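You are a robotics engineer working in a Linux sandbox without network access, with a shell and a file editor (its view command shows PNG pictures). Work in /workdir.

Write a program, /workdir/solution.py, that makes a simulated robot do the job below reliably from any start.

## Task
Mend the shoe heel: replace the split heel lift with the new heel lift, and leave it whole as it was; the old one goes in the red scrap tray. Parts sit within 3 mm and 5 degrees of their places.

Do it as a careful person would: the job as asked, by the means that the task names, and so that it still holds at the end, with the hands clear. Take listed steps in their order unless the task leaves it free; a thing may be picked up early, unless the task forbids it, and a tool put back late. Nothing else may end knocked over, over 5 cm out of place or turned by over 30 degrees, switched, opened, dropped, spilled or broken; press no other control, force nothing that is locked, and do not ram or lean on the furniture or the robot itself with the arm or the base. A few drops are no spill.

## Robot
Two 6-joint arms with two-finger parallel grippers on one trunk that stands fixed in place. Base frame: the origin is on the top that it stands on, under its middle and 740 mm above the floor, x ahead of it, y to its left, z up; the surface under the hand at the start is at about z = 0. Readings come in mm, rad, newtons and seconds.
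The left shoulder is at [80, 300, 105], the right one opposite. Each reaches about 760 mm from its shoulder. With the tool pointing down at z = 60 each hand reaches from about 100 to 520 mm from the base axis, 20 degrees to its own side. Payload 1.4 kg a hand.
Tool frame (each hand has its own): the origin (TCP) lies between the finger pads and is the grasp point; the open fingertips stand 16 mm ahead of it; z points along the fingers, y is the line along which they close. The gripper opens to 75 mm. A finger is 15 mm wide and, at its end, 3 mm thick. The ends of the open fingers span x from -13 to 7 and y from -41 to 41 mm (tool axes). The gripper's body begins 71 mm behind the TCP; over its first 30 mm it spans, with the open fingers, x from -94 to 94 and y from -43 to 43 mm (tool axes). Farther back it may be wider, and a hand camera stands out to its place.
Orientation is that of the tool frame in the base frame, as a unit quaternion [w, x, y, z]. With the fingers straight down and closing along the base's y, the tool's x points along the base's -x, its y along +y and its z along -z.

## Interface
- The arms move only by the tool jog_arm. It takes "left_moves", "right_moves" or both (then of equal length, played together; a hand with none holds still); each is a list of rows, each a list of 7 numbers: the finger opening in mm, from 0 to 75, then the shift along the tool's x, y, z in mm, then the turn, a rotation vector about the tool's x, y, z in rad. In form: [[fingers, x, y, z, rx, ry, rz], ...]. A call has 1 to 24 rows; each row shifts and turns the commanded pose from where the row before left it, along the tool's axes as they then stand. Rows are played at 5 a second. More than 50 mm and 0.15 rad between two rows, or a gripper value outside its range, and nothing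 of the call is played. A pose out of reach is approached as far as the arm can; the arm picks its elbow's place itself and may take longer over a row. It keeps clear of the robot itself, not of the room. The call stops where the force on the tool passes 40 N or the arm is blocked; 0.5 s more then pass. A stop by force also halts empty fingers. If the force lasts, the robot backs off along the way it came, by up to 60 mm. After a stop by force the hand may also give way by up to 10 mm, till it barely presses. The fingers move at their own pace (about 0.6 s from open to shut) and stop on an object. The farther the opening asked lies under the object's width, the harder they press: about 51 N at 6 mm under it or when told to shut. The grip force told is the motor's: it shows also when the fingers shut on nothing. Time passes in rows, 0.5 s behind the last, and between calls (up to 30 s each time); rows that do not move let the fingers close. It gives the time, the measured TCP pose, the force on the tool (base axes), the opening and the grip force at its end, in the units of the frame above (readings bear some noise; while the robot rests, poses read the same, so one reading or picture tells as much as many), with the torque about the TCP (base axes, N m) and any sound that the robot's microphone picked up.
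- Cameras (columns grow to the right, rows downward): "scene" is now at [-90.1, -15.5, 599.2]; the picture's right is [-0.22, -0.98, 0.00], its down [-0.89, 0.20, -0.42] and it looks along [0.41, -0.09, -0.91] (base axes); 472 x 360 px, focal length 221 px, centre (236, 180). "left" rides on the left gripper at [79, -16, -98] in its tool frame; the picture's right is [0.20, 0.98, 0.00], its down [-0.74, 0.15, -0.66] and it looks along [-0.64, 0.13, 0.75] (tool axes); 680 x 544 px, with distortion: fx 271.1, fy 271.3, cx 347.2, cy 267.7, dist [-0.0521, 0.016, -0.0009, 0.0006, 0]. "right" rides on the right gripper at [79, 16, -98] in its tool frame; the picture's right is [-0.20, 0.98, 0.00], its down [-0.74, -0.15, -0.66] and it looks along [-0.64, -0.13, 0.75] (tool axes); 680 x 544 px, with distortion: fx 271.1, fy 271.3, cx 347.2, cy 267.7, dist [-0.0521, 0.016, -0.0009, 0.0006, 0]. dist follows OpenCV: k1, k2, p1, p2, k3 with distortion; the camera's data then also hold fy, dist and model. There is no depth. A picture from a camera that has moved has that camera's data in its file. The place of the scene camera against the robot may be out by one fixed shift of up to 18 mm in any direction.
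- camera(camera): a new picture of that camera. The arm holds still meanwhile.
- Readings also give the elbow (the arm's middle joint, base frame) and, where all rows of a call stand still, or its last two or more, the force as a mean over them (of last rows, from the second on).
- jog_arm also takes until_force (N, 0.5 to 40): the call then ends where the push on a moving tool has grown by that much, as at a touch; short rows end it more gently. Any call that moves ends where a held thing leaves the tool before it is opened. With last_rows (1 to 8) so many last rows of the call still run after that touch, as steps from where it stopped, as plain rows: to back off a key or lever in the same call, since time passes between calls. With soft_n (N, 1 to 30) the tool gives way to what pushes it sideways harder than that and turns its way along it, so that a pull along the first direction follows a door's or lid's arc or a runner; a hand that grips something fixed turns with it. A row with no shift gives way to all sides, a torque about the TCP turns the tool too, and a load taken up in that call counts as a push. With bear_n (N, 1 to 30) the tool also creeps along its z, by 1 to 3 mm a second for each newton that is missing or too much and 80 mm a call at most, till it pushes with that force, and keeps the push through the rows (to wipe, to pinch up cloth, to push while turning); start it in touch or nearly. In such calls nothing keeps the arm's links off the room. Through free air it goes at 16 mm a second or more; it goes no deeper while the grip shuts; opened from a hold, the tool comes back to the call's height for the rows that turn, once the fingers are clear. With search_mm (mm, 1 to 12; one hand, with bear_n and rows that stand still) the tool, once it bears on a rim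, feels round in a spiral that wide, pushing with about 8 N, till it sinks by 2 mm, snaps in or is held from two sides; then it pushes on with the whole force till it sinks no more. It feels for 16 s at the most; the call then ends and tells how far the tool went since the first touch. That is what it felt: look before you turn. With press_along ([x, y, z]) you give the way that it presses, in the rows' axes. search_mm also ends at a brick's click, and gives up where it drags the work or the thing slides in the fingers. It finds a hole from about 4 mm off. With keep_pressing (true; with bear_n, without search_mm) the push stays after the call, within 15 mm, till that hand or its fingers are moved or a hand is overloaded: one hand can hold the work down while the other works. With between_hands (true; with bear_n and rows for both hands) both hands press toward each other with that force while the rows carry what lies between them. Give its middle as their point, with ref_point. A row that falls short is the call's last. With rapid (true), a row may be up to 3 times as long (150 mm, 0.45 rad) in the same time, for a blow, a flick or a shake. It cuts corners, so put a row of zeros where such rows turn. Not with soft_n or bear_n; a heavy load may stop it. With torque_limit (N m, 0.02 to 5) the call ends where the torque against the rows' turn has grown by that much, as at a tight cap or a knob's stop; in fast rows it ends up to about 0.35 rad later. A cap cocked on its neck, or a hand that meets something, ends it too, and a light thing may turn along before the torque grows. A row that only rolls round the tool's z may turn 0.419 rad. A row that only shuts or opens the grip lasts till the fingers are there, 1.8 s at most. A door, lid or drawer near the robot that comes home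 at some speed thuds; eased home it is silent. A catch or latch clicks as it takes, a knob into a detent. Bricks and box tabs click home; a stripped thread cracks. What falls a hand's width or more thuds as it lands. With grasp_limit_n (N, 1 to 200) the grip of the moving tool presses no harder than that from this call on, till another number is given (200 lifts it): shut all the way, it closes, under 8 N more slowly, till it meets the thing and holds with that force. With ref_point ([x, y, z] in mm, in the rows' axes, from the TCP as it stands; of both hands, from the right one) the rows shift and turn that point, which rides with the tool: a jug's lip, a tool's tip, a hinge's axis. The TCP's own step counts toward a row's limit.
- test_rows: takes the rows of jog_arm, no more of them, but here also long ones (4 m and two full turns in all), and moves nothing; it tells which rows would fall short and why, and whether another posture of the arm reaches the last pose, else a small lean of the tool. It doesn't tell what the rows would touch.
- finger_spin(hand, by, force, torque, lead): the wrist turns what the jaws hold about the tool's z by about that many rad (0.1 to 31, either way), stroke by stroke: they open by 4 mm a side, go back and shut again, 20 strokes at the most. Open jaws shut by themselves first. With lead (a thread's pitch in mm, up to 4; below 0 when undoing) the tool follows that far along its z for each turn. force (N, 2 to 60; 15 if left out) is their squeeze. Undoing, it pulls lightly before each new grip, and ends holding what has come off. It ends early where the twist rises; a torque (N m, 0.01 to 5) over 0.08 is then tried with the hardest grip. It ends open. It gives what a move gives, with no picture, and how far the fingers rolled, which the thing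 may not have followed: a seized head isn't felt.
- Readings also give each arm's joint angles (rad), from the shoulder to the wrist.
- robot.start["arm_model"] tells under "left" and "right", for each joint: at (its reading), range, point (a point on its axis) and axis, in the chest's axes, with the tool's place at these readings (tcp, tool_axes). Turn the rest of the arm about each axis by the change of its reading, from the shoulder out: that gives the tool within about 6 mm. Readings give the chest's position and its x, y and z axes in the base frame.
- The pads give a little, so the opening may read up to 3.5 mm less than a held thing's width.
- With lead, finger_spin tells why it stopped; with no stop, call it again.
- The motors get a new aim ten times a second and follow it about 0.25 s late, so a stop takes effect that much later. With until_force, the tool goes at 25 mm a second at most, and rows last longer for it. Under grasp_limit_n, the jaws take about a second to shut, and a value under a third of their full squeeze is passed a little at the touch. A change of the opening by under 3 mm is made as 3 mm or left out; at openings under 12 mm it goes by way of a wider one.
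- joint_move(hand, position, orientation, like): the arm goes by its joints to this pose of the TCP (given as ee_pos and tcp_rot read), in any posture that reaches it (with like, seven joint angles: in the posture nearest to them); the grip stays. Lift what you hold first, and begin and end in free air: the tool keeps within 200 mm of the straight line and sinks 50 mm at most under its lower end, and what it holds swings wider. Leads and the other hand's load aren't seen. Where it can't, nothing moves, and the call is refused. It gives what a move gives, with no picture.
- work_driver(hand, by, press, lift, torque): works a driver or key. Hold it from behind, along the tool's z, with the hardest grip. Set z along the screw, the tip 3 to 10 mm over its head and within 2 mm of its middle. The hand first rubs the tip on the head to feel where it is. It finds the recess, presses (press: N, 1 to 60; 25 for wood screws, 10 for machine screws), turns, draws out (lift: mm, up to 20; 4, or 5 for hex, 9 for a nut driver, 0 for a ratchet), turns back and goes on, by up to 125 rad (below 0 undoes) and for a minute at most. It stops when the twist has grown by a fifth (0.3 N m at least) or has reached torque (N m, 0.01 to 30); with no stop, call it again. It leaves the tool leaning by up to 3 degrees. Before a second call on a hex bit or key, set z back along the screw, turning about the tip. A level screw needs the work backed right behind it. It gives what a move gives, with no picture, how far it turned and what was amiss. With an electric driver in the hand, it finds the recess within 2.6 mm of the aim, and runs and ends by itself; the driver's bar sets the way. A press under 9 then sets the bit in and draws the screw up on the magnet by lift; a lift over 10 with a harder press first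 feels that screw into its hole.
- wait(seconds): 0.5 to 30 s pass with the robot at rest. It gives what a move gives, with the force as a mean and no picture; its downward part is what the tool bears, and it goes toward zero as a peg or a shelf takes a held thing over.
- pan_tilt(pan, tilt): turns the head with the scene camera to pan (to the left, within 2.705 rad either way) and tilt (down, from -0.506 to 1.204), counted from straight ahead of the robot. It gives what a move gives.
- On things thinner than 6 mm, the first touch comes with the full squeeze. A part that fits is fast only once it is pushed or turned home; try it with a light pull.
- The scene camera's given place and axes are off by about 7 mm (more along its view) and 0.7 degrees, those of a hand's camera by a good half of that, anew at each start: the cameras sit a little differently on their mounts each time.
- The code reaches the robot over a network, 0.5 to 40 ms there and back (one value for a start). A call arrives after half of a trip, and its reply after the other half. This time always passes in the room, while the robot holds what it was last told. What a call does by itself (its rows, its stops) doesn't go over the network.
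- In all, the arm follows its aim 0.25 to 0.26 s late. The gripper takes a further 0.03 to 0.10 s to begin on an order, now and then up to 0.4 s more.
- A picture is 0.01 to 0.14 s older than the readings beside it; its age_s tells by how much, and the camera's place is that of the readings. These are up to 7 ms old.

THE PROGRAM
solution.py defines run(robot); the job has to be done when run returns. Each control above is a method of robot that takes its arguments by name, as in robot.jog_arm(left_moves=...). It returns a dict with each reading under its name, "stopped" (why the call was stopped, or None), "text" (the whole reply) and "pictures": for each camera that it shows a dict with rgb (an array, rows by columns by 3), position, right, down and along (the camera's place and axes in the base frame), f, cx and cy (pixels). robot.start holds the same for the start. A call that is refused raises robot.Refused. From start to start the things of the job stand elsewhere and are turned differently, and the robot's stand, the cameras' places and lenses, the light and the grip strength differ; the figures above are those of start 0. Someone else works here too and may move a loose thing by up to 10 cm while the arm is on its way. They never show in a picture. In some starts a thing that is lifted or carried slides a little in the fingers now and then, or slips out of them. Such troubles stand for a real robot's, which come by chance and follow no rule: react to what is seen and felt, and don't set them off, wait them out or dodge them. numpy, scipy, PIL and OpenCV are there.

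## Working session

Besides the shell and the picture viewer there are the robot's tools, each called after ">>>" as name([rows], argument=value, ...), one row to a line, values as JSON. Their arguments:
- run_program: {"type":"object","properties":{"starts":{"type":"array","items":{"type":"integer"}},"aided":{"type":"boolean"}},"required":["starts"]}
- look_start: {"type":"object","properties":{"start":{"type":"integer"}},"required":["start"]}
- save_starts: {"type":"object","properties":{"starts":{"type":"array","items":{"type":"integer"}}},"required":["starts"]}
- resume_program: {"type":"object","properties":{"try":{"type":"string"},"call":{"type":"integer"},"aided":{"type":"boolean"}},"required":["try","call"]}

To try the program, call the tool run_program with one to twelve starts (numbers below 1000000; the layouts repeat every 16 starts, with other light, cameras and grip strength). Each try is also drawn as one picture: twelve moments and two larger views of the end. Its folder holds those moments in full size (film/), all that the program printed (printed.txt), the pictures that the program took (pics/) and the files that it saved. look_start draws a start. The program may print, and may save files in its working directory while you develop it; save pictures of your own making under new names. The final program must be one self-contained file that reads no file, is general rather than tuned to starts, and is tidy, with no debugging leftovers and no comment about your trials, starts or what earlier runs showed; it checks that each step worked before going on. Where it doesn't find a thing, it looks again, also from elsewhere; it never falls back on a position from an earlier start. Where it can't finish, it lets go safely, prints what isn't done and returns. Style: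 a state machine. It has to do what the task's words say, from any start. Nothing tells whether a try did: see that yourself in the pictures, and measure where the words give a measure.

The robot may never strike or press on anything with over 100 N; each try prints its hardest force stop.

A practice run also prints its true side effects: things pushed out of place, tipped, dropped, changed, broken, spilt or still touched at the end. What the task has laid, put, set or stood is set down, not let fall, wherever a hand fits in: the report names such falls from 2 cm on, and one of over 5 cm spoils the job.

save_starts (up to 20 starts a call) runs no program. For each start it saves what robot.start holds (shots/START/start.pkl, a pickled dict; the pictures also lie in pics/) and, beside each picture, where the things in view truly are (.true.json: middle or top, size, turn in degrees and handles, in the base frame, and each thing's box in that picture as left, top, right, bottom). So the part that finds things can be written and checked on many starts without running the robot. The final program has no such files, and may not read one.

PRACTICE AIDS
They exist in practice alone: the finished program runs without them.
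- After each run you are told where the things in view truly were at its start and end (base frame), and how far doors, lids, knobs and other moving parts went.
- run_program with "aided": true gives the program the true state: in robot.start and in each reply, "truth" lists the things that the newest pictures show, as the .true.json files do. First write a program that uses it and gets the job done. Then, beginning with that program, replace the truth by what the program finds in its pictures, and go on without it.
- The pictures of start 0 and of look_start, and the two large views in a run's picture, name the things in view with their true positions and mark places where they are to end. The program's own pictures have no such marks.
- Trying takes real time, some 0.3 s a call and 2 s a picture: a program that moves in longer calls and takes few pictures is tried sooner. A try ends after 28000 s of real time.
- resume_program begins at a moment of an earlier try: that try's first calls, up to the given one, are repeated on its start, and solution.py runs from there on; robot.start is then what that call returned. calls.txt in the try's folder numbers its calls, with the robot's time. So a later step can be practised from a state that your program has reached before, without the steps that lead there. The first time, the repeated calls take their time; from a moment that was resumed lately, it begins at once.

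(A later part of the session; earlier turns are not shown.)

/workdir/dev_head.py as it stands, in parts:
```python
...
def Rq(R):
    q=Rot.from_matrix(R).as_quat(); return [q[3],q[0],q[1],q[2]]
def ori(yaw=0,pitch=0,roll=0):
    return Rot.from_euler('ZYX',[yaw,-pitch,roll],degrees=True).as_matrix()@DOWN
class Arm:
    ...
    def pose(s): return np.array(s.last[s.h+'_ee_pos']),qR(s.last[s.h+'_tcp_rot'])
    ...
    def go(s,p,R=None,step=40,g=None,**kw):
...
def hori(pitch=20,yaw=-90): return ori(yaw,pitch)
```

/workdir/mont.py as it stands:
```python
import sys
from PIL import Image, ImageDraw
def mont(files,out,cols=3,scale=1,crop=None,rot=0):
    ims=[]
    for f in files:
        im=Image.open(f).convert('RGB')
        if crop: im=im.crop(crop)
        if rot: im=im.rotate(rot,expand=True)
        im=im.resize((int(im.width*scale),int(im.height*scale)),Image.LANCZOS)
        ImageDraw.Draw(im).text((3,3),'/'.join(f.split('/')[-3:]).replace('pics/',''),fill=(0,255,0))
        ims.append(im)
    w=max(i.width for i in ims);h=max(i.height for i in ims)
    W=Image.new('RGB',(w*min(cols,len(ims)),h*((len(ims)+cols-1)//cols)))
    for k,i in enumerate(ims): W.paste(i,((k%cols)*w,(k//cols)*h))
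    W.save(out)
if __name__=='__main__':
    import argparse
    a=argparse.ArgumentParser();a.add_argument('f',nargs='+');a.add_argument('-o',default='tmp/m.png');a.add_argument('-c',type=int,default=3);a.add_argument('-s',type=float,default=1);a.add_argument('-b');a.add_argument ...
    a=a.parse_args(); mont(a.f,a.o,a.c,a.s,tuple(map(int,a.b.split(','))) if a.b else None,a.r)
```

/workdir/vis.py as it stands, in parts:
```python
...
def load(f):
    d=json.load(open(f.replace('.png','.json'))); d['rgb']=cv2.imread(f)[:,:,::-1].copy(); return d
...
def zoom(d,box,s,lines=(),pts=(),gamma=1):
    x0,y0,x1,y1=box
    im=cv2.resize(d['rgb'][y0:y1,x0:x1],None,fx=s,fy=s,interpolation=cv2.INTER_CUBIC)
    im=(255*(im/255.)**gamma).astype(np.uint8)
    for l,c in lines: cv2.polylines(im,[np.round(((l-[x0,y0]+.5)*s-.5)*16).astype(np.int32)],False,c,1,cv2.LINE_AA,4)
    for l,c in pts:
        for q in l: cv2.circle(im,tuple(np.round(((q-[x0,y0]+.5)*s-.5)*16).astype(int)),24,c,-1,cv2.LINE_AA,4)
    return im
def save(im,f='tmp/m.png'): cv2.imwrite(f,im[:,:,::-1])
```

```bash
cd /workdir; sed -n 142,150p runs/004_start0/printed.txt | cut -c1-1500; cat dev_head.py > solution.py; cat >> solution.py <<'EOF'
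def run(robot):
    L=Arm(robot,'left')
    L.go([330,280,190],ori(-20,20))
    L.go([250,110,190],ori(-90,25))
    def jm(p,R):
        t=L.last['time']
        L.last=robot.joint_move(hand='left',position=list(map(float,p)),orientation=[float(v) for v in Rq(R)])
        L.p=np.array(p,float);L.R=R
        pm,Rm=L.pose()
        print('jm',L.p,'err',pm-L.p,np.degrees(Rot.from_matrix(Rm@R.T).as_rotvec()),'F',L.last['left_ft_force'],L.last['stopped'],'t',L.last['time']-t)
    jm([250,71,175],hori(25)); print(L.last['text'])
    for d in [[0,0,15],[15,0,0],[0,15,0],[3,0,0],[0,3,0],[0,0,3]]:
        jm(L.p+d,L.R); jm(L.p-d,L.R)
    L.go(L.p); L.go(L.p)
    for amp,n in [(12,12),(10,20),(15,24)]:
      for d0 in [[15,0,0],[0,0,15],[0,15,0]]:
        L.go(L.p+d0);L.go(L.p-d0)
        v=L.R.T@np.array([.8,-.1,.6]); w=np.array([.003,.003,.003])
        a=[0]+[amp*(1-i/(n-1))*(-1)**i for i in range(n)]
        rows=[[75,*(v*(a[i+1]-a[i])),*(w*(a[i+1]-a[i])*0)] for i in range(n)]
        L.last=robot.jog_arm(left_moves=[[float(x) for x in r] for r in rows])
        print('DITHER',amp,n,L.pose()[0]-L.p)
    print(robot.test_rows(left_moves=[[75,0,0,-300,0,0,0]])['text'])
EOF
```

```text
right_elbow: [194.0, -298.9, 343.1]
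chest position: [-0.1, 0.2, 105.0]
chest axes: [[1.0, 0.0, 0.0], [0.0, 1.0, 0.0], [0.0, 0.0, 1.0]]
head pan, tilt: [-0.218, 1.136]
{'stopped': None, 'text': 'left hand would fall short: row 1 (row 1: joint 4 at its end (1 is at the shoulder); short by 19.0 mm and 0.0 rad; no clear posture reaches the last pose from here; it does with the tool turned by [0.0, -0.244, 0.105] rad about the base axes)', 'left hand would fall short': 'row 1 (row 1: joint 4 at its end (1 is at the shoulder); short by 19.0 mm and 0.0 rad; no clear posture reaches the last pose from here; it does with the tool turned by [0.0, -0.244, 0.105] rad about the base axes)', 'truth': [{'name': 'new heel lift', 'centre': [407.0, 247.0, 6.0], 'size': [58.0, 58.0, 12.0], 'yaw': 49.0, 'tilt': 0, 'foot_top_z': [0.0, 12.0]}, {'name': 'sound heel lift', 'centre': [250.0, 71.0, 120.0], 'size': [57.0, 56.0, 12.0], 'yaw': -90.0, 'tilt': 0, 'foot_top_z': [114.0, 126.0]}, {'name': 'rubber heel tip', 'centre': [250.0, 70.0, 132.0], 'size': [56.0, 54.0, 11.0], 'yaw': -90.0, 'tilt': 0, 'foot_top_z': [127.0, 138.0]}, {'name': 'split heel lift', 'centre': [250.0, 71.0, 108.0], 'size': [58.0, 58.0, 12.0], 'yaw': -90.0, 'tilt': 0, 'foot_top_z': [102.0, 114.0]}, {'name': 'red scrap tray', 'top': [320.0, -300.0, 4.0], 'size': [124.0, 114.0], 'yaw': -90.0}, {'name': 'red scrap tray', 'centre': [320.0, -300.0, 15.0], 'size': [140.0, 130.0, 30.0], 'yaw': -90.0, 'tilt': 0, 'foot_top_z': [0.0, 30.0]}, {'name': 'mended loafer', 'centre': [578.0, -387.0, 44.0], 'size': [265.0, 92.0, 87.0], 'yaw': -82.0, 'tilt': 0, 'foot_top_z': [0.0, 87.0]}, {'name': 'lift board',
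left go [250.  71. 190.] err [ 0.3 -2.7 -0.9] [-1.32 -0.56 -0.29] F [-1.5, 1.4, -2.0] open 74.9 0.1 None t 51.7 []
left go [250.  71. 175.] err [-3.9  1.9  5.2] [-0.    0.76 -0.33] F [1.5, 0.0, 1.3] open 74.9 0.1 None t 52.4 []
left go [265.  71. 175.] err [-8.8  5.3 -2.4] [0.92 1.19 0.48] F [-1.9, 1.2, -2.1] open 74.9 0.1 None t 53.2 []
left go [250.  71. 175.] err [ 2.1  2.2 -1.7] [ 0.74  1.15 -0.42] F [2.1, -1.5, 2.2] open 74.9 0.0 None t 53.9 []
```

>>> run_program(starts=[0])

```text
start 0: the program ran to its end; ended at 67 s after 45 calls; force stops 0; side effects: none; picture: runs/005_start0/film.png
truly, at the start (base frame, mm): new heel lift middle [407.0, 247.0, 6.0], turned 49.0 degrees; sound heel lift middle [250.0, 71.0, 120.0], turned -90.0 degrees; rubber heel tip middle [250.0, 70.0, 132.0], turned -90.0 degrees; split heel lift middle [250.0, 71.0, 108.0], turned -90.0 degrees; red scrap tray top [320.0, -300.0, 4.0], turned -90.0 degrees; red scrap tray middle [320.0, -300.0, 15.0], turned -90.0 degrees; narrow heel lift middle [312.0, 350.0, 22.0], turned 0.0 degrees; lift board middle [310.0, 300.0, 8.0], turned -90.0 degrees; leaflet middle [608.0, 265.0, 133.0], turned -88.0 degrees; mended loafer middle [578.0, -387.0, 44.0], turned -82.0 degrees; mended loafer middle [682.0, -373.0, 44.0], turned -82.0 degrees
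truly, at the end (base frame, mm): new heel lift middle [407.0, 247.0, 6.0], turned 49.0 degrees; sound heel lift middle [250.0, 71.0, 120.0], turned -90.0 degrees; rubber heel tip middle [250.0, 70.0, 132.0], turned -90.0 degrees; split heel lift middle [250.0, 71.0, 108.0], turned -90.0 degrees; red scrap tray top [320.0, -300.0, 4.0], turned -90.0 degrees; red scrap tray middle [320.0, -300.0, 15.0], turned -90.0 degrees; mended loafer middle [578.0, -387.0, 44.0], turned -82.0 degrees; lift board middle [310.0, 300.0, 8.0], turned -90.0 degrees; mended loafer middle [682.0, -373.0, 44.0], turned -82.0 degrees; narrow heel lift middle [312.0, 350.0, 22.0], turned 0.0 degrees; leaflet middle [608.0, 265.0, 133.0], turned -88.0 degrees
9 0.0 None t 15.1 []
left go [265.  71. 175.] err [-8.1  4.  -2.2] [0.6  1.12 0.17] F [-1.8, 1.3, -2.0] open 74.9 0.0 None t 15.8 []
left go [250.  71. 175.] err [ 2.4  0.1 -1.2] [ 0.43  0.96 -0.54] F [2.3, -1.0, 0.2] open 74.9 0.0 None t 16.6 []
DITHER 12 12 [-2.2  0.4 -3.4]
left go [250.  71. 190.] err [ 1.3 -2.6 -6.3] [-0.48  0.18 -0.7 ] F [0.4, -0.2, -2.2] open 74.9 0.0 None t 20.2 []
left go [250.  71. 175.] err [-3.   1.6 -0.6] [ 0.66  1.35 -0.63] F [1.3, 0.0, 1.2] open 74.9 0.1 None t 20.9 []
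DITHER 12 12 [-2.7  1.6 -4.5]
left go [250.  86. 175.] err [ 0.2 -6.2 -0.8] [0.01 0.37 0.17] F [1.4, -0.8, 0.7] open 74.9 0.1 None t 24.6 []
left go [250.  71. 175.] err [-4.6  5.6 -1.9] [ 0.17  0.7  -0.57] F [0.3, 1.6, -1.1] open 74.9 0.0 None t 25.3 []
DITHER 12 12 [-2.   1.2 -0.3]
left go [265.  71. 175.] err [-8.3  3.3 -3.6] [0.33 0.72 0.26] F [-1.4, 0.8, -2.5] open 74.9 0.0 None t 29.0 []
left go [250.  71. 175.] err [ 2.8 -0.2 -2.3] [ 0.25  0.62 -0.55] F [1.7, -2.2, 0.4] open 74.9 0.0 None t 29.7 []
DITHER 10 20 [-1.4  0.2 -4.1]
left go [250.  71. 190.] err [ 2.  -2.5 -5.1] [-0.83 -0.11 -0.47] F [-0.5, 0.3, -1.9] open 74.9 0.1 None t 35.0 []
left go [250.  71. 175.] err [-2.7  1.9  0.4] [ 0.58  1.31 -0.46] F [2.1, -1.1, 1.1] open 74.9 0.1 None t 35.7 []
DITHER 10 20 [-2.7  1.8 -4.8]
left go [250.  86. 175.] err [ 1.7 -4.1 -1.5] [0.01 0.4  0.33] F [0.4, -1.6, 2.1] open 74.9 0.2 None t 41.0 []
left go [250.  71. 175.] err [-3.3  6.6 -1.6] [-0.08  0.45 -0.6 ] F [-0.9, 2.0, -0.9] open 74.9 0.0 None t 41.7 []
DITHER 10 20 [-0.9  2.5 -0.2]
left go [265.  71. 175.] err [-6.9  4.3 -3.4] [0.43 0.66 0.35] F [-1.9, 1.5, -1.3] open 74.9 0.0 None t 46.9 []
left go [250.  71. 175.] err [ 3.3  0.  -2.2] [ 0.25  0.62 -0.55] F [2.3, -1.0, 1.1] open 74.9 0.0 None t 47.7 []
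DITHER 15 24 [-2.1  0.9 -4.2]
left go [250.  71. 190.] err [ 0.9 -2.1 -2.9] [-1.17 -0.44 -0.48] F [-0.9, 0.4, -1.8] open 74.9 0.0 None t 53.7 []
left go [250.  71. 175.] err [-4.2  2.8  1. ] [ 0.5   1.04 -0.56] F [0.5, -0.4, 1.6] open 74.9 0.0 None t 54.4 []
DITHER 15 24 [-3.   1.6 -4.3]
left go [250.  86. 175.] err [ 2.8 -7.  -0.6] [-0.24  0.15  0.3 ] F [1.5, -2.0, 0.6] open 74.9 0.1 None t 60.5 []
left go [250.  71. 175.] err [-1.6  4.1 -0.6] [-0.16  0.21 -0.54] F [-1.4, 1.2, 0.1] open 74.9 0.0 None t 61.2 []
DITHER 15 24 [-2.4 -0.5 -3.2]
left hand would fall short: row 1 (row 1: joint 4 at its end (1 is at the shoulder); short by 217.0 mm and 0.0 rad; no clear posture reaches the last pose from here)
```

```bash
cd /workdir; cut -c1-200 runs/005_start0/printed.txt | head -40
```

```text
left go [330. 280. 190.] err [-1.9  4.9  2.2] [0.75 1.35 2.56] F [0.5, 0.8, 2.6] open 74.9 0.0 None t 1.4 []
left go [250. 110. 190.] err [ 0.8  6.3 -1.9] [ 0.41 -0.43  2.17] F [-1.5, 1.6, -0.3] open 74.9 0.1 None t 3.9 []
jm [250.  71. 175.] err [-8.1  9.8 -5.3] [ 1.17  1.72 -1.21] F [-1.6, 1.3, -1.7] None t 0.8000000000000003
time: 4.7
left_ee_pos: [241.9, 80.8, 169.7]
left_tcp_rot: [0.134, 0.697, 0.687, -0.158]
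left_ft_force: [-1.6, 1.3, -1.7]
left_ft_torque: [0.02, 0.01, -0.03]
left_opening: 74.9
left_grasp_force: 0.1
left_joint angles: [0.799, -0.077, 0.0, 1.717, 1.22, 1.26, -0.742]
left_elbow: [59.8, 300.0, 367.9]
right_ee_pos: [399.4, -292.0, 122.2]
right_tcp_rot: [-0.004, 0.004, 1.0, 0.011]
right_ft_force: [0.7, -0.3, -0.5]
right_ft_torque: [0.01, 0.0, 0.02]
right_opening: 74.9
right_grasp_force: 0.1
right_joint angles: [0.01, 0.447, 0.0, 1.29, 1.414, 1.548, 0.019]
right_elbow: [194.0, -298.9, 343.1]
chest position: [-0.1, 0.2, 105.0]
chest axes: [[1.0, 0.0, 0.0], [0.0, 1.0, 0.0], [0.0, 0.0, 1.0]]
head pan, tilt: [-0.218, 1.136]
jm [250.  71. 190.] err [ 1.3 -0.6  0.8] [-1.58 -0.85 -0.48] F [-2.2, 1.9, -2.2] None t 0.7999999999999998
jm [250.  71. 175.] err [-2.6  2.9  4.9] [-0.32  0.4  -0.42] F [0.3, 0.6, 1.7] None t 0.7000000000000002
jm [265.  71. 175.] err [-9.9  4.3 -3.2] [0.82 1.37 0.19] F [-1.8, 0.8, -2.0] None t 0.7999999999999998
jm [250.  71. 175.] err [ 1.4  0.2 -1.5] [ 0.5  1.2 -0.6] F [2.0, -1.7, 1.0] None t 0.7999999999999998
jm [250.  86. 175.] err [-0.6 -4.7 -0.6] [0.27 0.78 0.16] F [2.0, -1.6, 2.0] None t 0.7000000000000002
jm [250.  71. 175.] err [-5.2  6.6 -1. ] [ 0.35  1.   -0.72] F [-0.4, 2.1, -1.6] None t 0.8000000000000007
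jm [253.  71. 175.] err [-7.9  6.3 -2. ] [ 0.5   1.23 -0.44] F [-2.3, 2.2, -1.5] None t 0.6999999999999993
jm [250.  71. 175.] err [-5.3  6.  -1.9] [ 0.5  1.2 -0.6] F [-0.1, 1.1, -0.8] None t 0.6999999999999993
jm [250.  74. 175.] err [-5.1  3.2 -1.9] [ 0.5  1.2 -0.6] F [-0.5, 0.5, 0.3] None t 0.8000000000000007
jm [250.  71. 175.] err [-5.3  5.9 -1.8] [ 0.5  1.2 -0.6] F [-0.1, 2.3, -0.5] None t 0.6999999999999993
jm [250.  71. 178.] err [-4.1  5.3 -3.2] [ 0.25  0.98 -0.47] F [-1.0, 1.7, -1.2] None t 0.7000000000000011
jm [250.  71. 175.] err [-4.1  5.1 -0.2] [ 0.35  1.04 -0.56] F [-0.3, 1.3, -1.0] None t 0.7999999999999989
left go [250.  71. 175.] err [-4.   5.  -0.1] [ 0.17  0.9  -0.45] F [-0.5, 0.6, -1.1] open 74.9 0.1 None t 14.4 []
left go [250.  71. 175.] err [-4.   5.  -0.1] [ 0.17  0.9  -0.45] F [-0.8, 1.1, -0.7] open 74.9 0.0 None t 15.1 []
left go [265.  71. 175.] err [-8.1  4.  -2.2] [0.6  1.12 0.17] F [-1.8, 1.3, -2.0] open 74.9 0.0 None t 15.8 []
left go [250.  71. 175.] err [ 2.4  0.1 -1.2] [ 0.43  0.96 -0.54] F [2.3, -1.0, 0.2] open 74.9 0.0 None t 16.6 []
DITHER 12 12 [-2.2  0.4 -3.4]
```

```bash
cd /workdir; cat >> dev_head.py <<'EOF'
class Kin:
    def __init__(s,start,hand):
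        m=start['arm_model'][hand]; k=[i for i,a in enumerate(m['axis']) if np.linalg.norm(a)>.5]
        s.k=k
        s.at=np.array(m['at'])[k]; s.lim=np.array(m['range'])[k]; s.pt=np.array(m['point'])[k]+start['chest position']
        s.ax=np.array(m['axis'])[k]; s.ax/=np.linalg.norm(s.ax,axis=1)[:,None]
        s.tcp=np.array(m['tcp'])+start['chest position']; s.R=Rot.from_matrix(np.array(m['tool_axes']).T).as_matrix()
    def fk(s,q):
        R=np.eye(3);t=np.zeros(3);A=[];P=[]
        for a,p,d in zip(s.ax,s.pt,q-s.at):
            A.append(R@a);P.append(R@p+t)
            Q=cv2.Rodrigues(a*d)[0]; t=t+R@(p-Q@p); R=R@Q
        return R@s.tcp+t,R@s.R,np.array(A),np.array(P)
    def ik(s,p,R,q=None):
        q=s.at.copy() if q is None else q.copy()
        for i in range(60):
            pc,Rc,A,P=s.fk(q)
            e=np.r_[p-pc,200*cv2.Rodrigues(R@Rc.T)[0].ravel()]
            if np.abs(e).max()<.01: break
            J=np.vstack([np.cross(A,pc-P).T,200*A.T])
            d=np.linalg.solve(J.T@J+25*np.eye(6),J.T@e); q+=d*min(1,.4/np.abs(d).max())
        m=np.minimum(q-s.lim[:,0],s.lim[:,1]-q)
        return q,(m.min() if np.abs(e).max()<.5 else -9)
class Arm2(Arm):
    def __init__(s,robot,hand):
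        super().__init__(robot,hand); s.K=Kin(robot.start,hand); s.band=np.array([.008,.014,.014,.01,.008,.01])
    def q(s): return s.K.ik(*s.pose(),np.array(s.last[s.h+'_joint angles'])[s.K.k])[0]
    def jm(s,p,R):
        s.last=s.r.joint_move(hand=s.h,position=list(map(float,p)),orientation=[float(v) for v in Rq(R)])
        s.p=np.array(p,float);s.R=R
    def fine(s,p,R,n=5,tol=.5):
        p=np.array(p,float); qt,m=s.K.ik(p,R,s.q())
        for i in range(n):
            q=s.q(); e=qt-q
            sg=np.sign(e)*(np.abs(e)>[.001,.001,.001,.004,.004,.004])
            qc=qt+sg*s.band
            s.jm(*s.K.fk(qc)[:2])
            q2=s.q(); pm,Rm=s.pose()
            print('  fine',pm-p,np.degrees(Rot.from_matrix(Rm@R.T).as_rotvec()),'e0',e*1e3,'lag',(qc-q2)*1e3)
            s.band=np.where(sg!=0,np.clip(s.band+.7*sg*(qt-q2),.002,.04),s.band)
            if np.abs(pm-p).max()<tol: break
    def grip(s,g,**kw):
        s.g=g; s.last=s.r.jog_arm(**{s.h+'_moves':[[g,0,0,0,0,0,0]]*2},**kw)
        print('grip',s.last[s.h+'_opening'],s.last[s.h+'_grasp_force'],s.pose()[0],s.last[s.h+'_ft_force'])
    def cam(s): return s.r.camera(camera=s.h)
def tr(r):
    for t in r.get('truth',[]):
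        if 'heel' in t['name']: print('   T',t['name'],t['centre'],t['yaw'],t['tilt'],t['foot_top_z'])
EOF
cat dev_head.py > solution.py; cat >> solution.py <<'EOF'
def run(robot):
    L=Arm2(robot,'left'); R=Arm2(robot,'right')
    L.jm([330,280,190],ori(-20,20))
    L.jm([250,110,190],hori(20))
    R.jm([330,-200,200],ori(40,30))
    R.jm([290,-20,190],ori(100,40))
    L.fine([247,71,175],hori(20))
    L.cam(); R.cam()
    L.fine([247,73,144],hori(20))
    L.cam(); R.cam()
    L.grip(0)
    L.cam(); tr(R.cam())
    p=L.pose()[0]
    for k in range(8):
        r=L.go(L.p+[0,0,10]); print(r['text'].count('click'),[k for k in r if 'sound' in k])
        if L.pose()[0][2]>p[2]+25: break
    L.cam(); tr(R.cam())
    L.jm([250,130,190],hori(20))
    L.cam(); tr(R.cam())
    L.jm([200,200,100],hori(20))
    L.go([200,200,30],step=25)
    L.cam()
    r=L.go([200,200,0],step=5,until_force=5); print(r['text'])
    L.grip(75)
    tr(L.cam())
    L.jm([200,200,100],hori(20))
    tr(L.cam())
    L.jm([230,160,190],hori(20))
    L.fine([247,71,175],hori(20))
    L.cam(); tr(R.cam())
EOF
```

```text
(no output)
```

>>> run_program(starts=[0], aided=true)

```text
start 0: the program crashed; ended at 4 s after 5 calls; force stops 0; side effects: none; picture: runs/006_start0/film.png
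truly, at the start (base frame, mm): new heel lift middle [407.0, 247.0, 6.0], turned 49.0 degrees; sound heel lift middle [250.0, 71.0, 120.0], turned -90.0 degrees; rubber heel tip middle [250.0, 70.0, 132.0], turned -90.0 degrees; split heel lift middle [250.0, 71.0, 108.0], turned -90.0 degrees; red scrap tray top [320.0, -300.0, 4.0], turned -90.0 degrees; red scrap tray middle [320.0, -300.0, 15.0], turned -90.0 degrees; narrow heel lift middle [312.0, 350.0, 22.0], turned 0.0 degrees; lift board middle [310.0, 300.0, 8.0], turned -90.0 degrees; leaflet middle [608.0, 265.0, 133.0], turned -88.0 degrees; mended loafer middle [578.0, -387.0, 44.0], turned -82.0 degrees; mended loafer middle [682.0, -373.0, 44.0], turned -82.0 degrees
truly, at the end (base frame, mm): new heel lift middle [407.0, 247.0, 6.0], turned 49.0 degrees; sound heel lift middle [250.0, 71.0, 120.0], turned -90.0 degrees; rubber heel tip middle [250.0, 70.0, 132.0], turned -90.0 degrees; split heel lift middle [250.0, 71.0, 108.0], turned -90.0 degrees; red scrap tray top [320.0, -300.0, 4.0], turned -90.0 degrees; lift board middle [310.0, 300.0, 8.0], turned -90.0 degrees; narrow heel lift middle [312.0, 350.0, 22.0], turned 0.0 degrees; red scrap tray middle [320.0, -300.0, 15.0], turned -90.0 degrees; leaflet middle [608.0, 265.0, 133.0], turned -88.0 degrees
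Traceback (most recent call last):
  File "solution.py", line 86, in run
    L.fine([247,71,175],hori(20))
    ~~~~~~^^^^^^^^^^^^^^^^^^^^^^^
  File "solution.py", line 68, in fine
    s.jm(*s.K.fk(qc)[:2])
    ~~~~^^^^^^^^^^^^^^^^^
  File "solution.py", line 60, in jm
    s.last=s.r.joint_move(hand=s.h,position=list(map(float,p)),orientation=[float(v) for v in Rq(R)])
           ~~~~~~~~~~~~~~^^^^^^^^^^^^^^^^^^^^^^^^^^^^^^^^^^^^^^^^^^^^^^^^^^^^^^^^^^^^^^^^^^^^^^^^^^^^
Refused: it found no way there; nothing moved
```

```bash
cd /workdir; sed -i 's/R.jm(\[290,-20,190\],ori(100,40))/R.jm([310,-30,170],ori(110,55))/' solution.py; sed -i 's/    R.jm(\[330,-200,200\],ori(40,30))/    R.jm([330,-200,220],ori(60,40))/' solution.py; python3 - <<'EOF'
s=open('/workdir/solution.py').read()
s=s.replace("R.jm([310,-30,170],ori(110,55))","R.jm([300,-45,180],ori(100,50))")
open('/workdir/solution.py','w').write(s)
EOF
```

```text
(no output)
```

>>> run_program(starts=[0], aided=true)

```text
start 0: the program ran to its end; ended at 28 s after 45 calls; force stops 0; side effects: none; picture: runs/007_start0/film.png
truly, at the start (base frame, mm): new heel lift middle [407.0, 247.0, 6.0], turned 49.0 degrees; sound heel lift middle [250.0, 71.0, 120.0], turned -90.0 degrees; rubber heel tip middle [250.0, 70.0, 132.0], turned -90.0 degrees; split heel lift middle [250.0, 71.0, 108.0], turned -90.0 degrees; red scrap tray top [320.0, -300.0, 4.0], turned -90.0 degrees; red scrap tray middle [320.0, -300.0, 15.0], turned -90.0 degrees; narrow heel lift middle [312.0, 350.0, 22.0], turned 0.0 degrees; lift board middle [310.0, 300.0, 8.0], turned -90.0 degrees; leaflet middle [608.0, 265.0, 133.0], turned -88.0 degrees; mended loafer middle [578.0, -387.0, 44.0], turned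 -82.0 degrees; mended loafer middle [682.0, -373.0, 44.0], turned -82.0 degrees
truly, at the end (base frame, mm): new heel lift middle [407.0, 247.0, 6.0], turned 49.0 degrees; sound heel lift middle [202.0, 202.0, 6.0], turned -89.0 degrees; rubber heel tip middle [202.0, 202.0, 18.0], turned -90.0 degrees; split heel lift middle [250.0, 71.0, 108.0], turned -90.0 degrees; red scrap tray top [320.0, -300.0, 4.0], turned -90.0 degrees; lift board middle [310.0, 300.0, 8.0], turned -90.0 degrees; red scrap tray middle [320.0, -300.0, 15.0], turned -90.0 degrees; narrow heel lift middle [312.0, 350.0, 22.0], turned 0.0 degrees; leaflet middle [608.0, 265.0, 133.0], turned -88.0 degrees
ft_ft_torque: [0.02, -0.06, 0.01]
left_opening: 54.7
left_grasp_force: 51.2
left_joint angles: [0.546, -0.436, 0.0, 2.539, 0.848, 1.286, -0.993]
left_elbow: [-17.9, 348.2, 343.9]
right_ee_pos: [298.7, -49.2, 181.5]
right_tcp_rot: [-0.266, 0.692, -0.592, -0.317]
right_ft_force: [0.6, -0.7, -0.9]
right_ft_torque: [-0.01, 0.02, -0.02]
right_opening: 74.9
right_grasp_force: 0.1
right_joint angles: [0.55, -0.007, 0.0, 1.726, 1.016, 0.798, -1.009]
right_elbow: [76.0, -290.0, 368.9]
left joints allow a turn about the tool's z of: [1.047, -0.524]
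chest position: [-0.1, 0.2, 105.0]
chest axes: [[1.0, 0.0, 0.0], [0.0, 1.0, 0.0], [0.0, 0.0, 1.0]]
head pan, tilt: [-0.218, 1.136]
stopped in row 4 (left hand): the force on the tool changed by as much as was asked; the commanded pose now lies on the row's line, as far along as the tool got
grip 74.9 0.2 [201.5 200.8  27.4] [-0.7, -0.7, -0.3]
   T new heel lift [407.0, 247.0, 6.0] 49.0 0 [0.0, 12.0]
   T sound heel lift [202.0, 202.0, 6.0] -89.0 0 [0.0, 12.0]
   T rubber heel tip [202.0, 202.0, 18.0] -90.0 0 [12.0, 23.0]
   T split heel lift [250.0, 71.0, 108.0] -90.0 0 [102.0, 114.0]
   T narrow heel lift [312.0, 350.0, 22.0] 0.0 0 [16.0, 28.0]
   T new heel lift [407.0, 247.0, 6.0] 49.0 0 [0.0, 12.0]
   T sound heel lift [202.0, 202.0, 6.0] -89.0 0 [0.0, 12.0]
   T rubber heel tip [202.0, 202.0, 18.0] -90.0 0 [12.0, 23.0]
   T split heel lift [250.0, 71.0, 108.0] -90.0 0 [102.0, 114.0]
   T narrow heel lift [312.0, 350.0, 22.0] 0.0 0 [16.0, 28.0]
  fine [-2.4 -0.7 -5.6] [ 0.7   0.94 -1.65] e0 [ 228.86  250.4  -159.3  -114.03   60.35  242.7 ] lag [  3.62   7.9  -24.86 -29.38  23.93  37.41]
  fine [ 2.6 -2.2 -1.4] [0.05 0.23 0.86] e0 [ -4.33 -13.59  -6.53  -5.28  10.37  23.16] lag [ -2.27 -25.42 -15.09 -22.61  19.96  17.49]
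  fine [-0.2 -0.7 -1.2] [ 0.29  0.15 -0.11] e0 [  2.65 -13.44   7.81   5.19  -0.86 -12.97] lag [  0.15 -27.2   19.08  22.99  -1.62 -22.02]
  fine [-0.4  1.  -0.7] [ 0.29  0.15 -0.11] e0 [-2.91 -5.82  1.65 -1.17 -1.62 -0.64] lag [ -1.51 -26.51  17.6   -4.05  -0.75   2.73]
  fine [0.  0.3 1. ] [-0.2  -0.19 -0.13] e0 [ 0.49 -1.06 -0.99 -4.05 -0.75  2.73] lag [  0.73 -21.84  -0.8  -22.76   0.69   3.02]
   T new heel lift [407.0, 247.0, 6.0] 49.0 0 [0.0, 12.0]
   T sound heel lift [202.0, 202.0, 6.0] -89.0 0 [0.0, 12.0]
   T rubber heel tip [202.0, 202.0, 18.0] -90.0 0 [12.0, 23.0]
   T split heel lift [250.0, 71.0, 108.0] -90.0 0 [102.0, 114.0]
   T narrow heel lift [312.0, 350.0, 22.0] 0.0 0 [16.0, 28.0]
```

```bash
cd /workdir; cut -c1-220 runs/007_start0/printed.txt | head -48; ls runs/007_start0/pics/*.png; python3 mont.py $(ls runs/007_start0/pics/*_left.png | tail -n +2) -r 180 -c 3 -o tmp/m0.png;  python3 mont.py $(ls runs/007_start0/pics/*_right.png | tail -n +2) -r 180 -c 3 -o tmp/m1.png
```

```text
  fine [-4.8  5.1 -4.6] [ 1.28  1.31 -0.97] e0 [111.56  90.77 -28.17 -69.23   7.14  66.88] lag [  9.19  12.1  -27.01 -30.89  14.92  27.42]
  fine [-0.8 -0.9 -0.1] [-0.11  0.12  0.23] e0 [  1.19  -1.9  -13.01 -20.89   6.92  17.42] lag [  6.19 -12.49 -23.94 -22.28  13.87  14.91]
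  fine [ 1.1 -0.2 -0.3] [-0.12  0.08 -0.01] e0 [-2.64  0.18 -0.84  2.34  1.02 -7.29] lag [ -3.04  -2.64   1.27   1.29   3.49 -13.62]
  fine [-1.1 -0.1 -1.9] [ 0.13  0.25 -0.46] e0 [ 3.94 -2.64  1.27  1.29  3.49  3.48] lag [  2.47 -13.65  17.71   1.25   3.34   5.66]
  fine [ 0.2 -0.5 -0.3] [-0.03  0.2   0.21] e0 [-1.76 -1.11 -5.98  1.25  3.34  5.66] lag [ -1.97 -16.44 -17.58   0.05   2.19  11.21]
  fine [-4.2  2.7 -4.2] [ 1.29  1.3  -0.07] e0 [  -3.64  -24.13  146.44 -122.42    0.96   -8.07] lag [ -5.73 -25.76  14.79 -40.64   1.58 -15.11]
  fine [ 0.8 -2.1 -1. ] [-0.28 -0.11 -0.15] e0 [ -3.45 -10.26  -3.36 -17.65   1.58  -2.86] lag [ -6.25 -25.93 -17.3  -25.76   2.06   0.47]
  fine [-1.1  0.5 -0.4] [ 0.13  0.15 -0.11] e0 [-1.55 -3.25 -1.5   9.58  2.06  0.47] lag [ -7.21 -23.92 -19.01  26.29   0.52   0.35]
  fine [-1.5  0.4 -1.6] [ 0.45  0.46 -0.16] e0 [-1.42  1.04 -2.16 -2.34  0.52  0.35] lag [ -9.16  18.98 -18.31  -6.11   1.     0.24]
  fine [-0.1 -0.2 -1.5] [-0.03  0.15 -0.11] e0 [-2.39 -5.25  0.05 -6.11  1.    0.24] lag [ -7.74 -21.89  -4.54 -22.87   2.85   1.96]
grip 54.7 51.2 [250.9  71.5 143.3] [0.1, -1.1, -0.5]
   T new heel lift [407.0, 247.0, 6.0] 49.0 0 [0.0, 12.0]
   T sound heel lift [250.0, 70.0, 120.0] -89.0 0 [114.0, 126.0]
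   T rubber heel tip [250.0, 70.0, 132.0] -90.0 0 [127.0, 138.0]
   T split heel lift [250.0, 71.0, 108.0] -90.0 0 [102.0, 114.0]
   T narrow heel lift [312.0, 350.0, 22.0] 0.0 0 [16.0, 28.0]
left go [252.7   70.38 160.68] err [ -1.7    1.32 -16.88] [ 1.75  1.13 -0.19] F [-0.1, -0.3, -7.4] open 54.7 50.9 None t 14.6 []
0 []
left go [252.7   70.38 170.68] err [ -1.4    0.72 -11.48] [ 1.34  0.87 -0.23] F [-0.9, 1.5, -2.2] open 54.7 51.3 None t 15.4 []
0 []
left go [252.7   70.38 180.68] err [ 1.2  -1.88 -7.88] [ 0.36  0.04 -0.25] F [-0.8, 1.0, -2.4] open 54.7 50.7 None t 16.1 []
0 []
   T new heel lift [407.0, 247.0, 6.0] 49.0 0 [0.0, 12.0]
   T sound heel lift [253.0, 67.0, 150.0] -89.0 2 [142.0, 157.0]
   T rubber heel tip [253.0, 67.0, 161.0] -90.0 2 [154.0, 168.0]
   T split heel lift [250.0, 71.0, 108.0] -90.0 0 [102.0, 114.0]
   T narrow heel lift [312.0, 350.0, 22.0] 0.0 0 [16.0, 28.0]
   T new heel lift [407.0, 247.0, 6.0] 49.0 0 [0.0, 12.0]
   T sound heel lift [258.0, 123.0, 170.0] -87.0 1 [163.0, 176.0]
   T rubber heel tip [257.0, 123.0, 181.0] -88.0 1 [175.0, 187.0]
   T split heel lift [250.0, 71.0, 108.0] -90.0 0 [102.0, 114.0]
   T narrow heel lift [312.0, 350.0, 22.0] 0.0 0 [16.0, 28.0]
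left go [200. 200.  30.] err [-5.   5.4  3.5] [1.69 1.15 0.46] F [-0.9, -0.9, 1.5] open 54.7 51.1 None t 19.3 []
left go [200. 200.   0.] err [ 1.4  0.7 27.4] [ 0.54 -0.5   0.42] F [-0.8, 0.1, -0.8] open 54.7 51.2 stopped in row 4 (left hand): the force on the tool changed by as much as was asked; the commanded pose now lies on the
time: 20.6
left_ee_pos: [201.4, 200.7, 27.4]
left_tcp_rot: [0.123, 0.695, 0.699, -0.116]
left_ft_force: [-0.8, 0.1, -0.8]
left_ft_torque: [0.02, -0.06, 0.01]
left_opening: 54.7
left_grasp_force: 51.2
left_joint angles: [0.546, -0.436, 0.0, 2.539, 0.848, 1.286, -0.993]
left_elbow: [-17.9, 348.2, 343.9]
right_ee_pos: [298.7, -49.2, 181.5]
right_tcp_rot: [-0.266, 0.692, -0.592, -0.317]
right_ft_force: [0.6, -0.7, -0.9]
right_ft_torque: [-0.01, 0.02, -0.02]
right_opening: 74.9
runs/007_start0/pics/000_left.png
runs/007_start0/pics/000_right.png
runs/007_start0/pics/000_scene.png
runs/007_start0/pics/011_left.png
runs/007_start0/pics/012_right.png
runs/007_start0/pics/019_left.png
runs/007_start0/pics/020_right.png
runs/007_start0/pics/022_left.png
runs/007_start0/pics/023_right.png
runs/007_start0/pics/028_left.png
runs/007_start0/pics/029_right.png
runs/007_start0/pics/031_left.png
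runs/007_start0/pics/032_right.png
runs/007_start0/pics/035_left.png
runs/007_start0/pics/039_left.png
runs/007_start0/pics/041_left.png
runs/007_start0/pics/049_left.png
runs/007_start0/pics/050_right.png
```

View /workdir/tmp/m0.png

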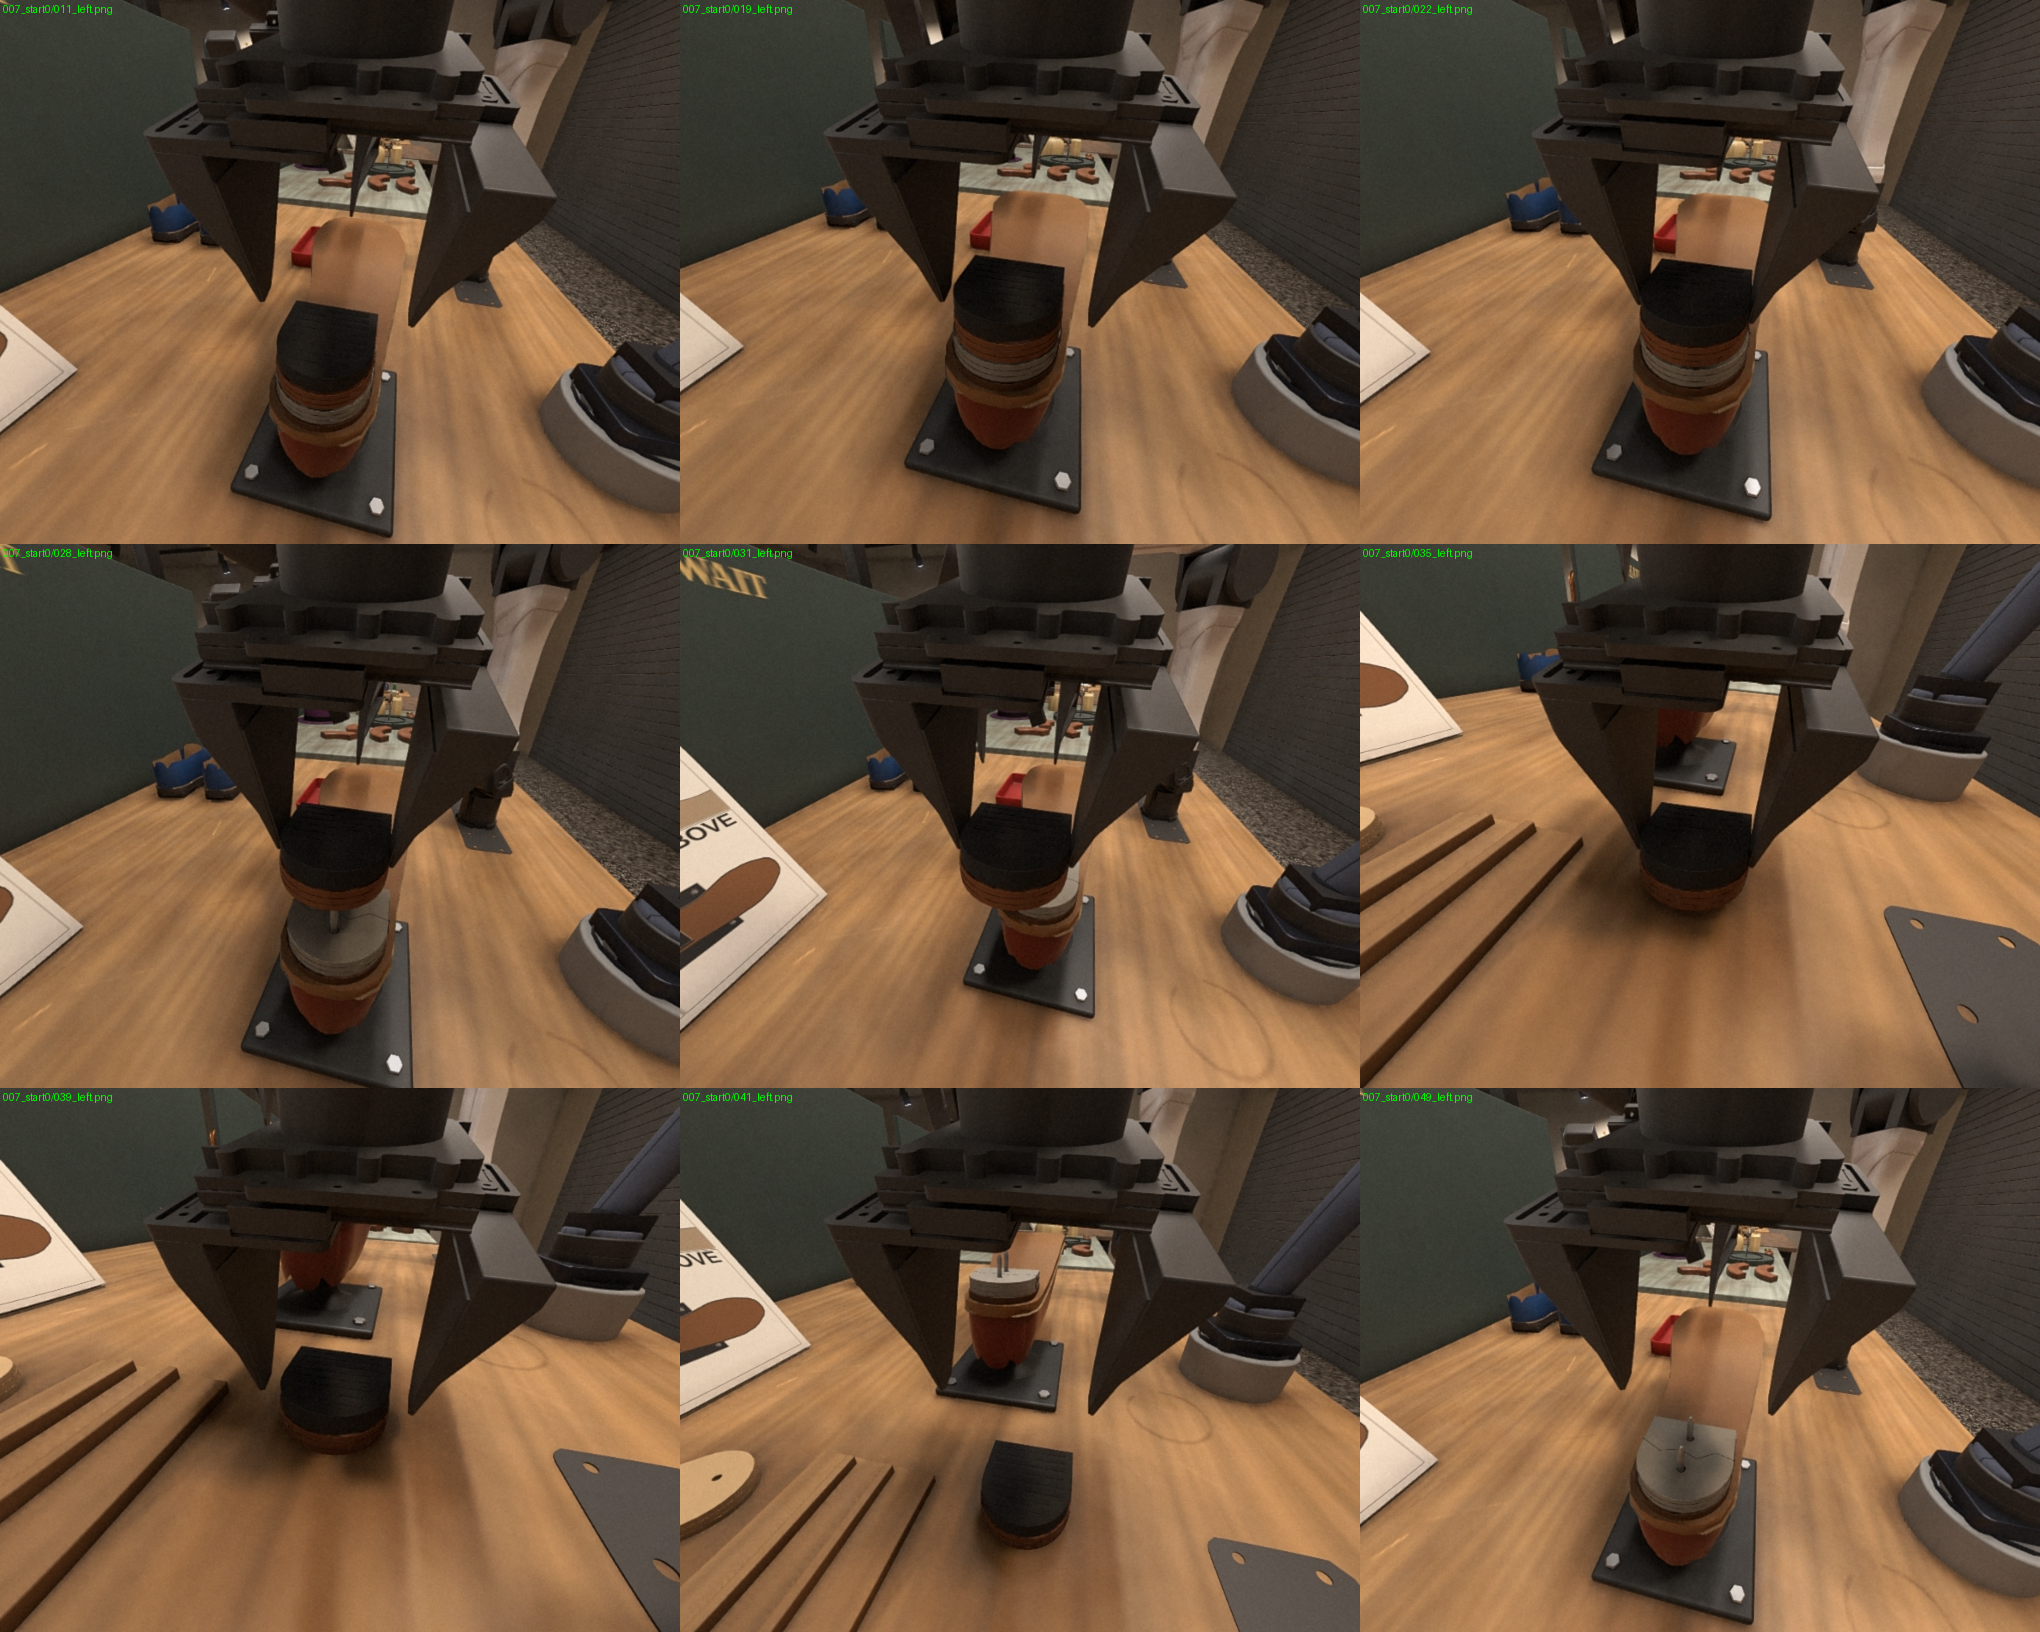

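View /workdir/tmp/m1.png

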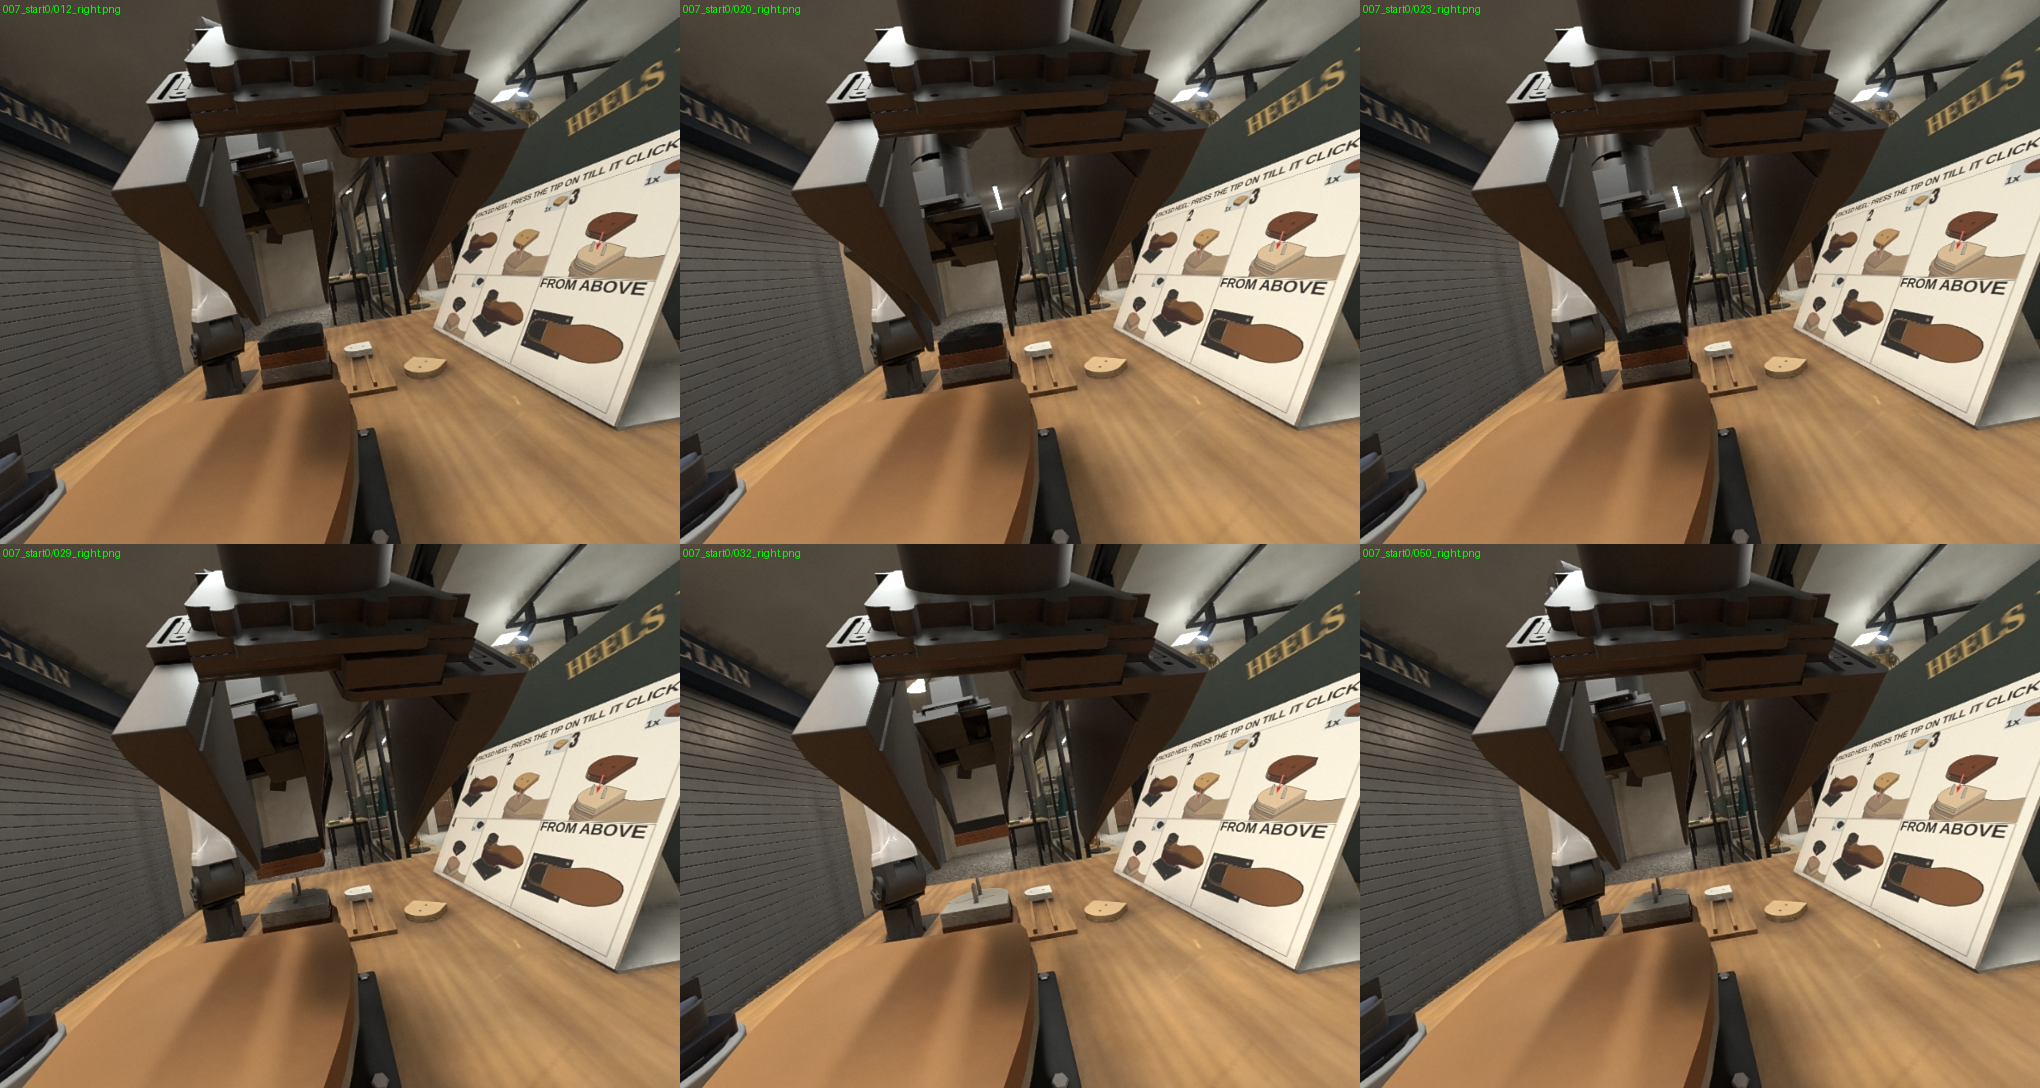

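```bash
cd /workdir; python3 -c "
from vis import *
ims=[]
d=load(f'runs/007_start0/pics/049_left.png'); ims.append(zoom(d,(290,100,420,240),5,gamma=.7)[::-1,::-1])
d=load(f'runs/007_start0/pics/032_right.png'); ims.append(zoom(d,(330,150,430,250),7,gamma=.7)[::-1,::-1])
d=load(f'runs/007_start0/pics/028_left.png'); ims.append(zoom(d,(270,110,420,285),4,gamma=.6)[::-1,::-1])
save(np.hstack(ims))
"
```

```text
(no output)
```

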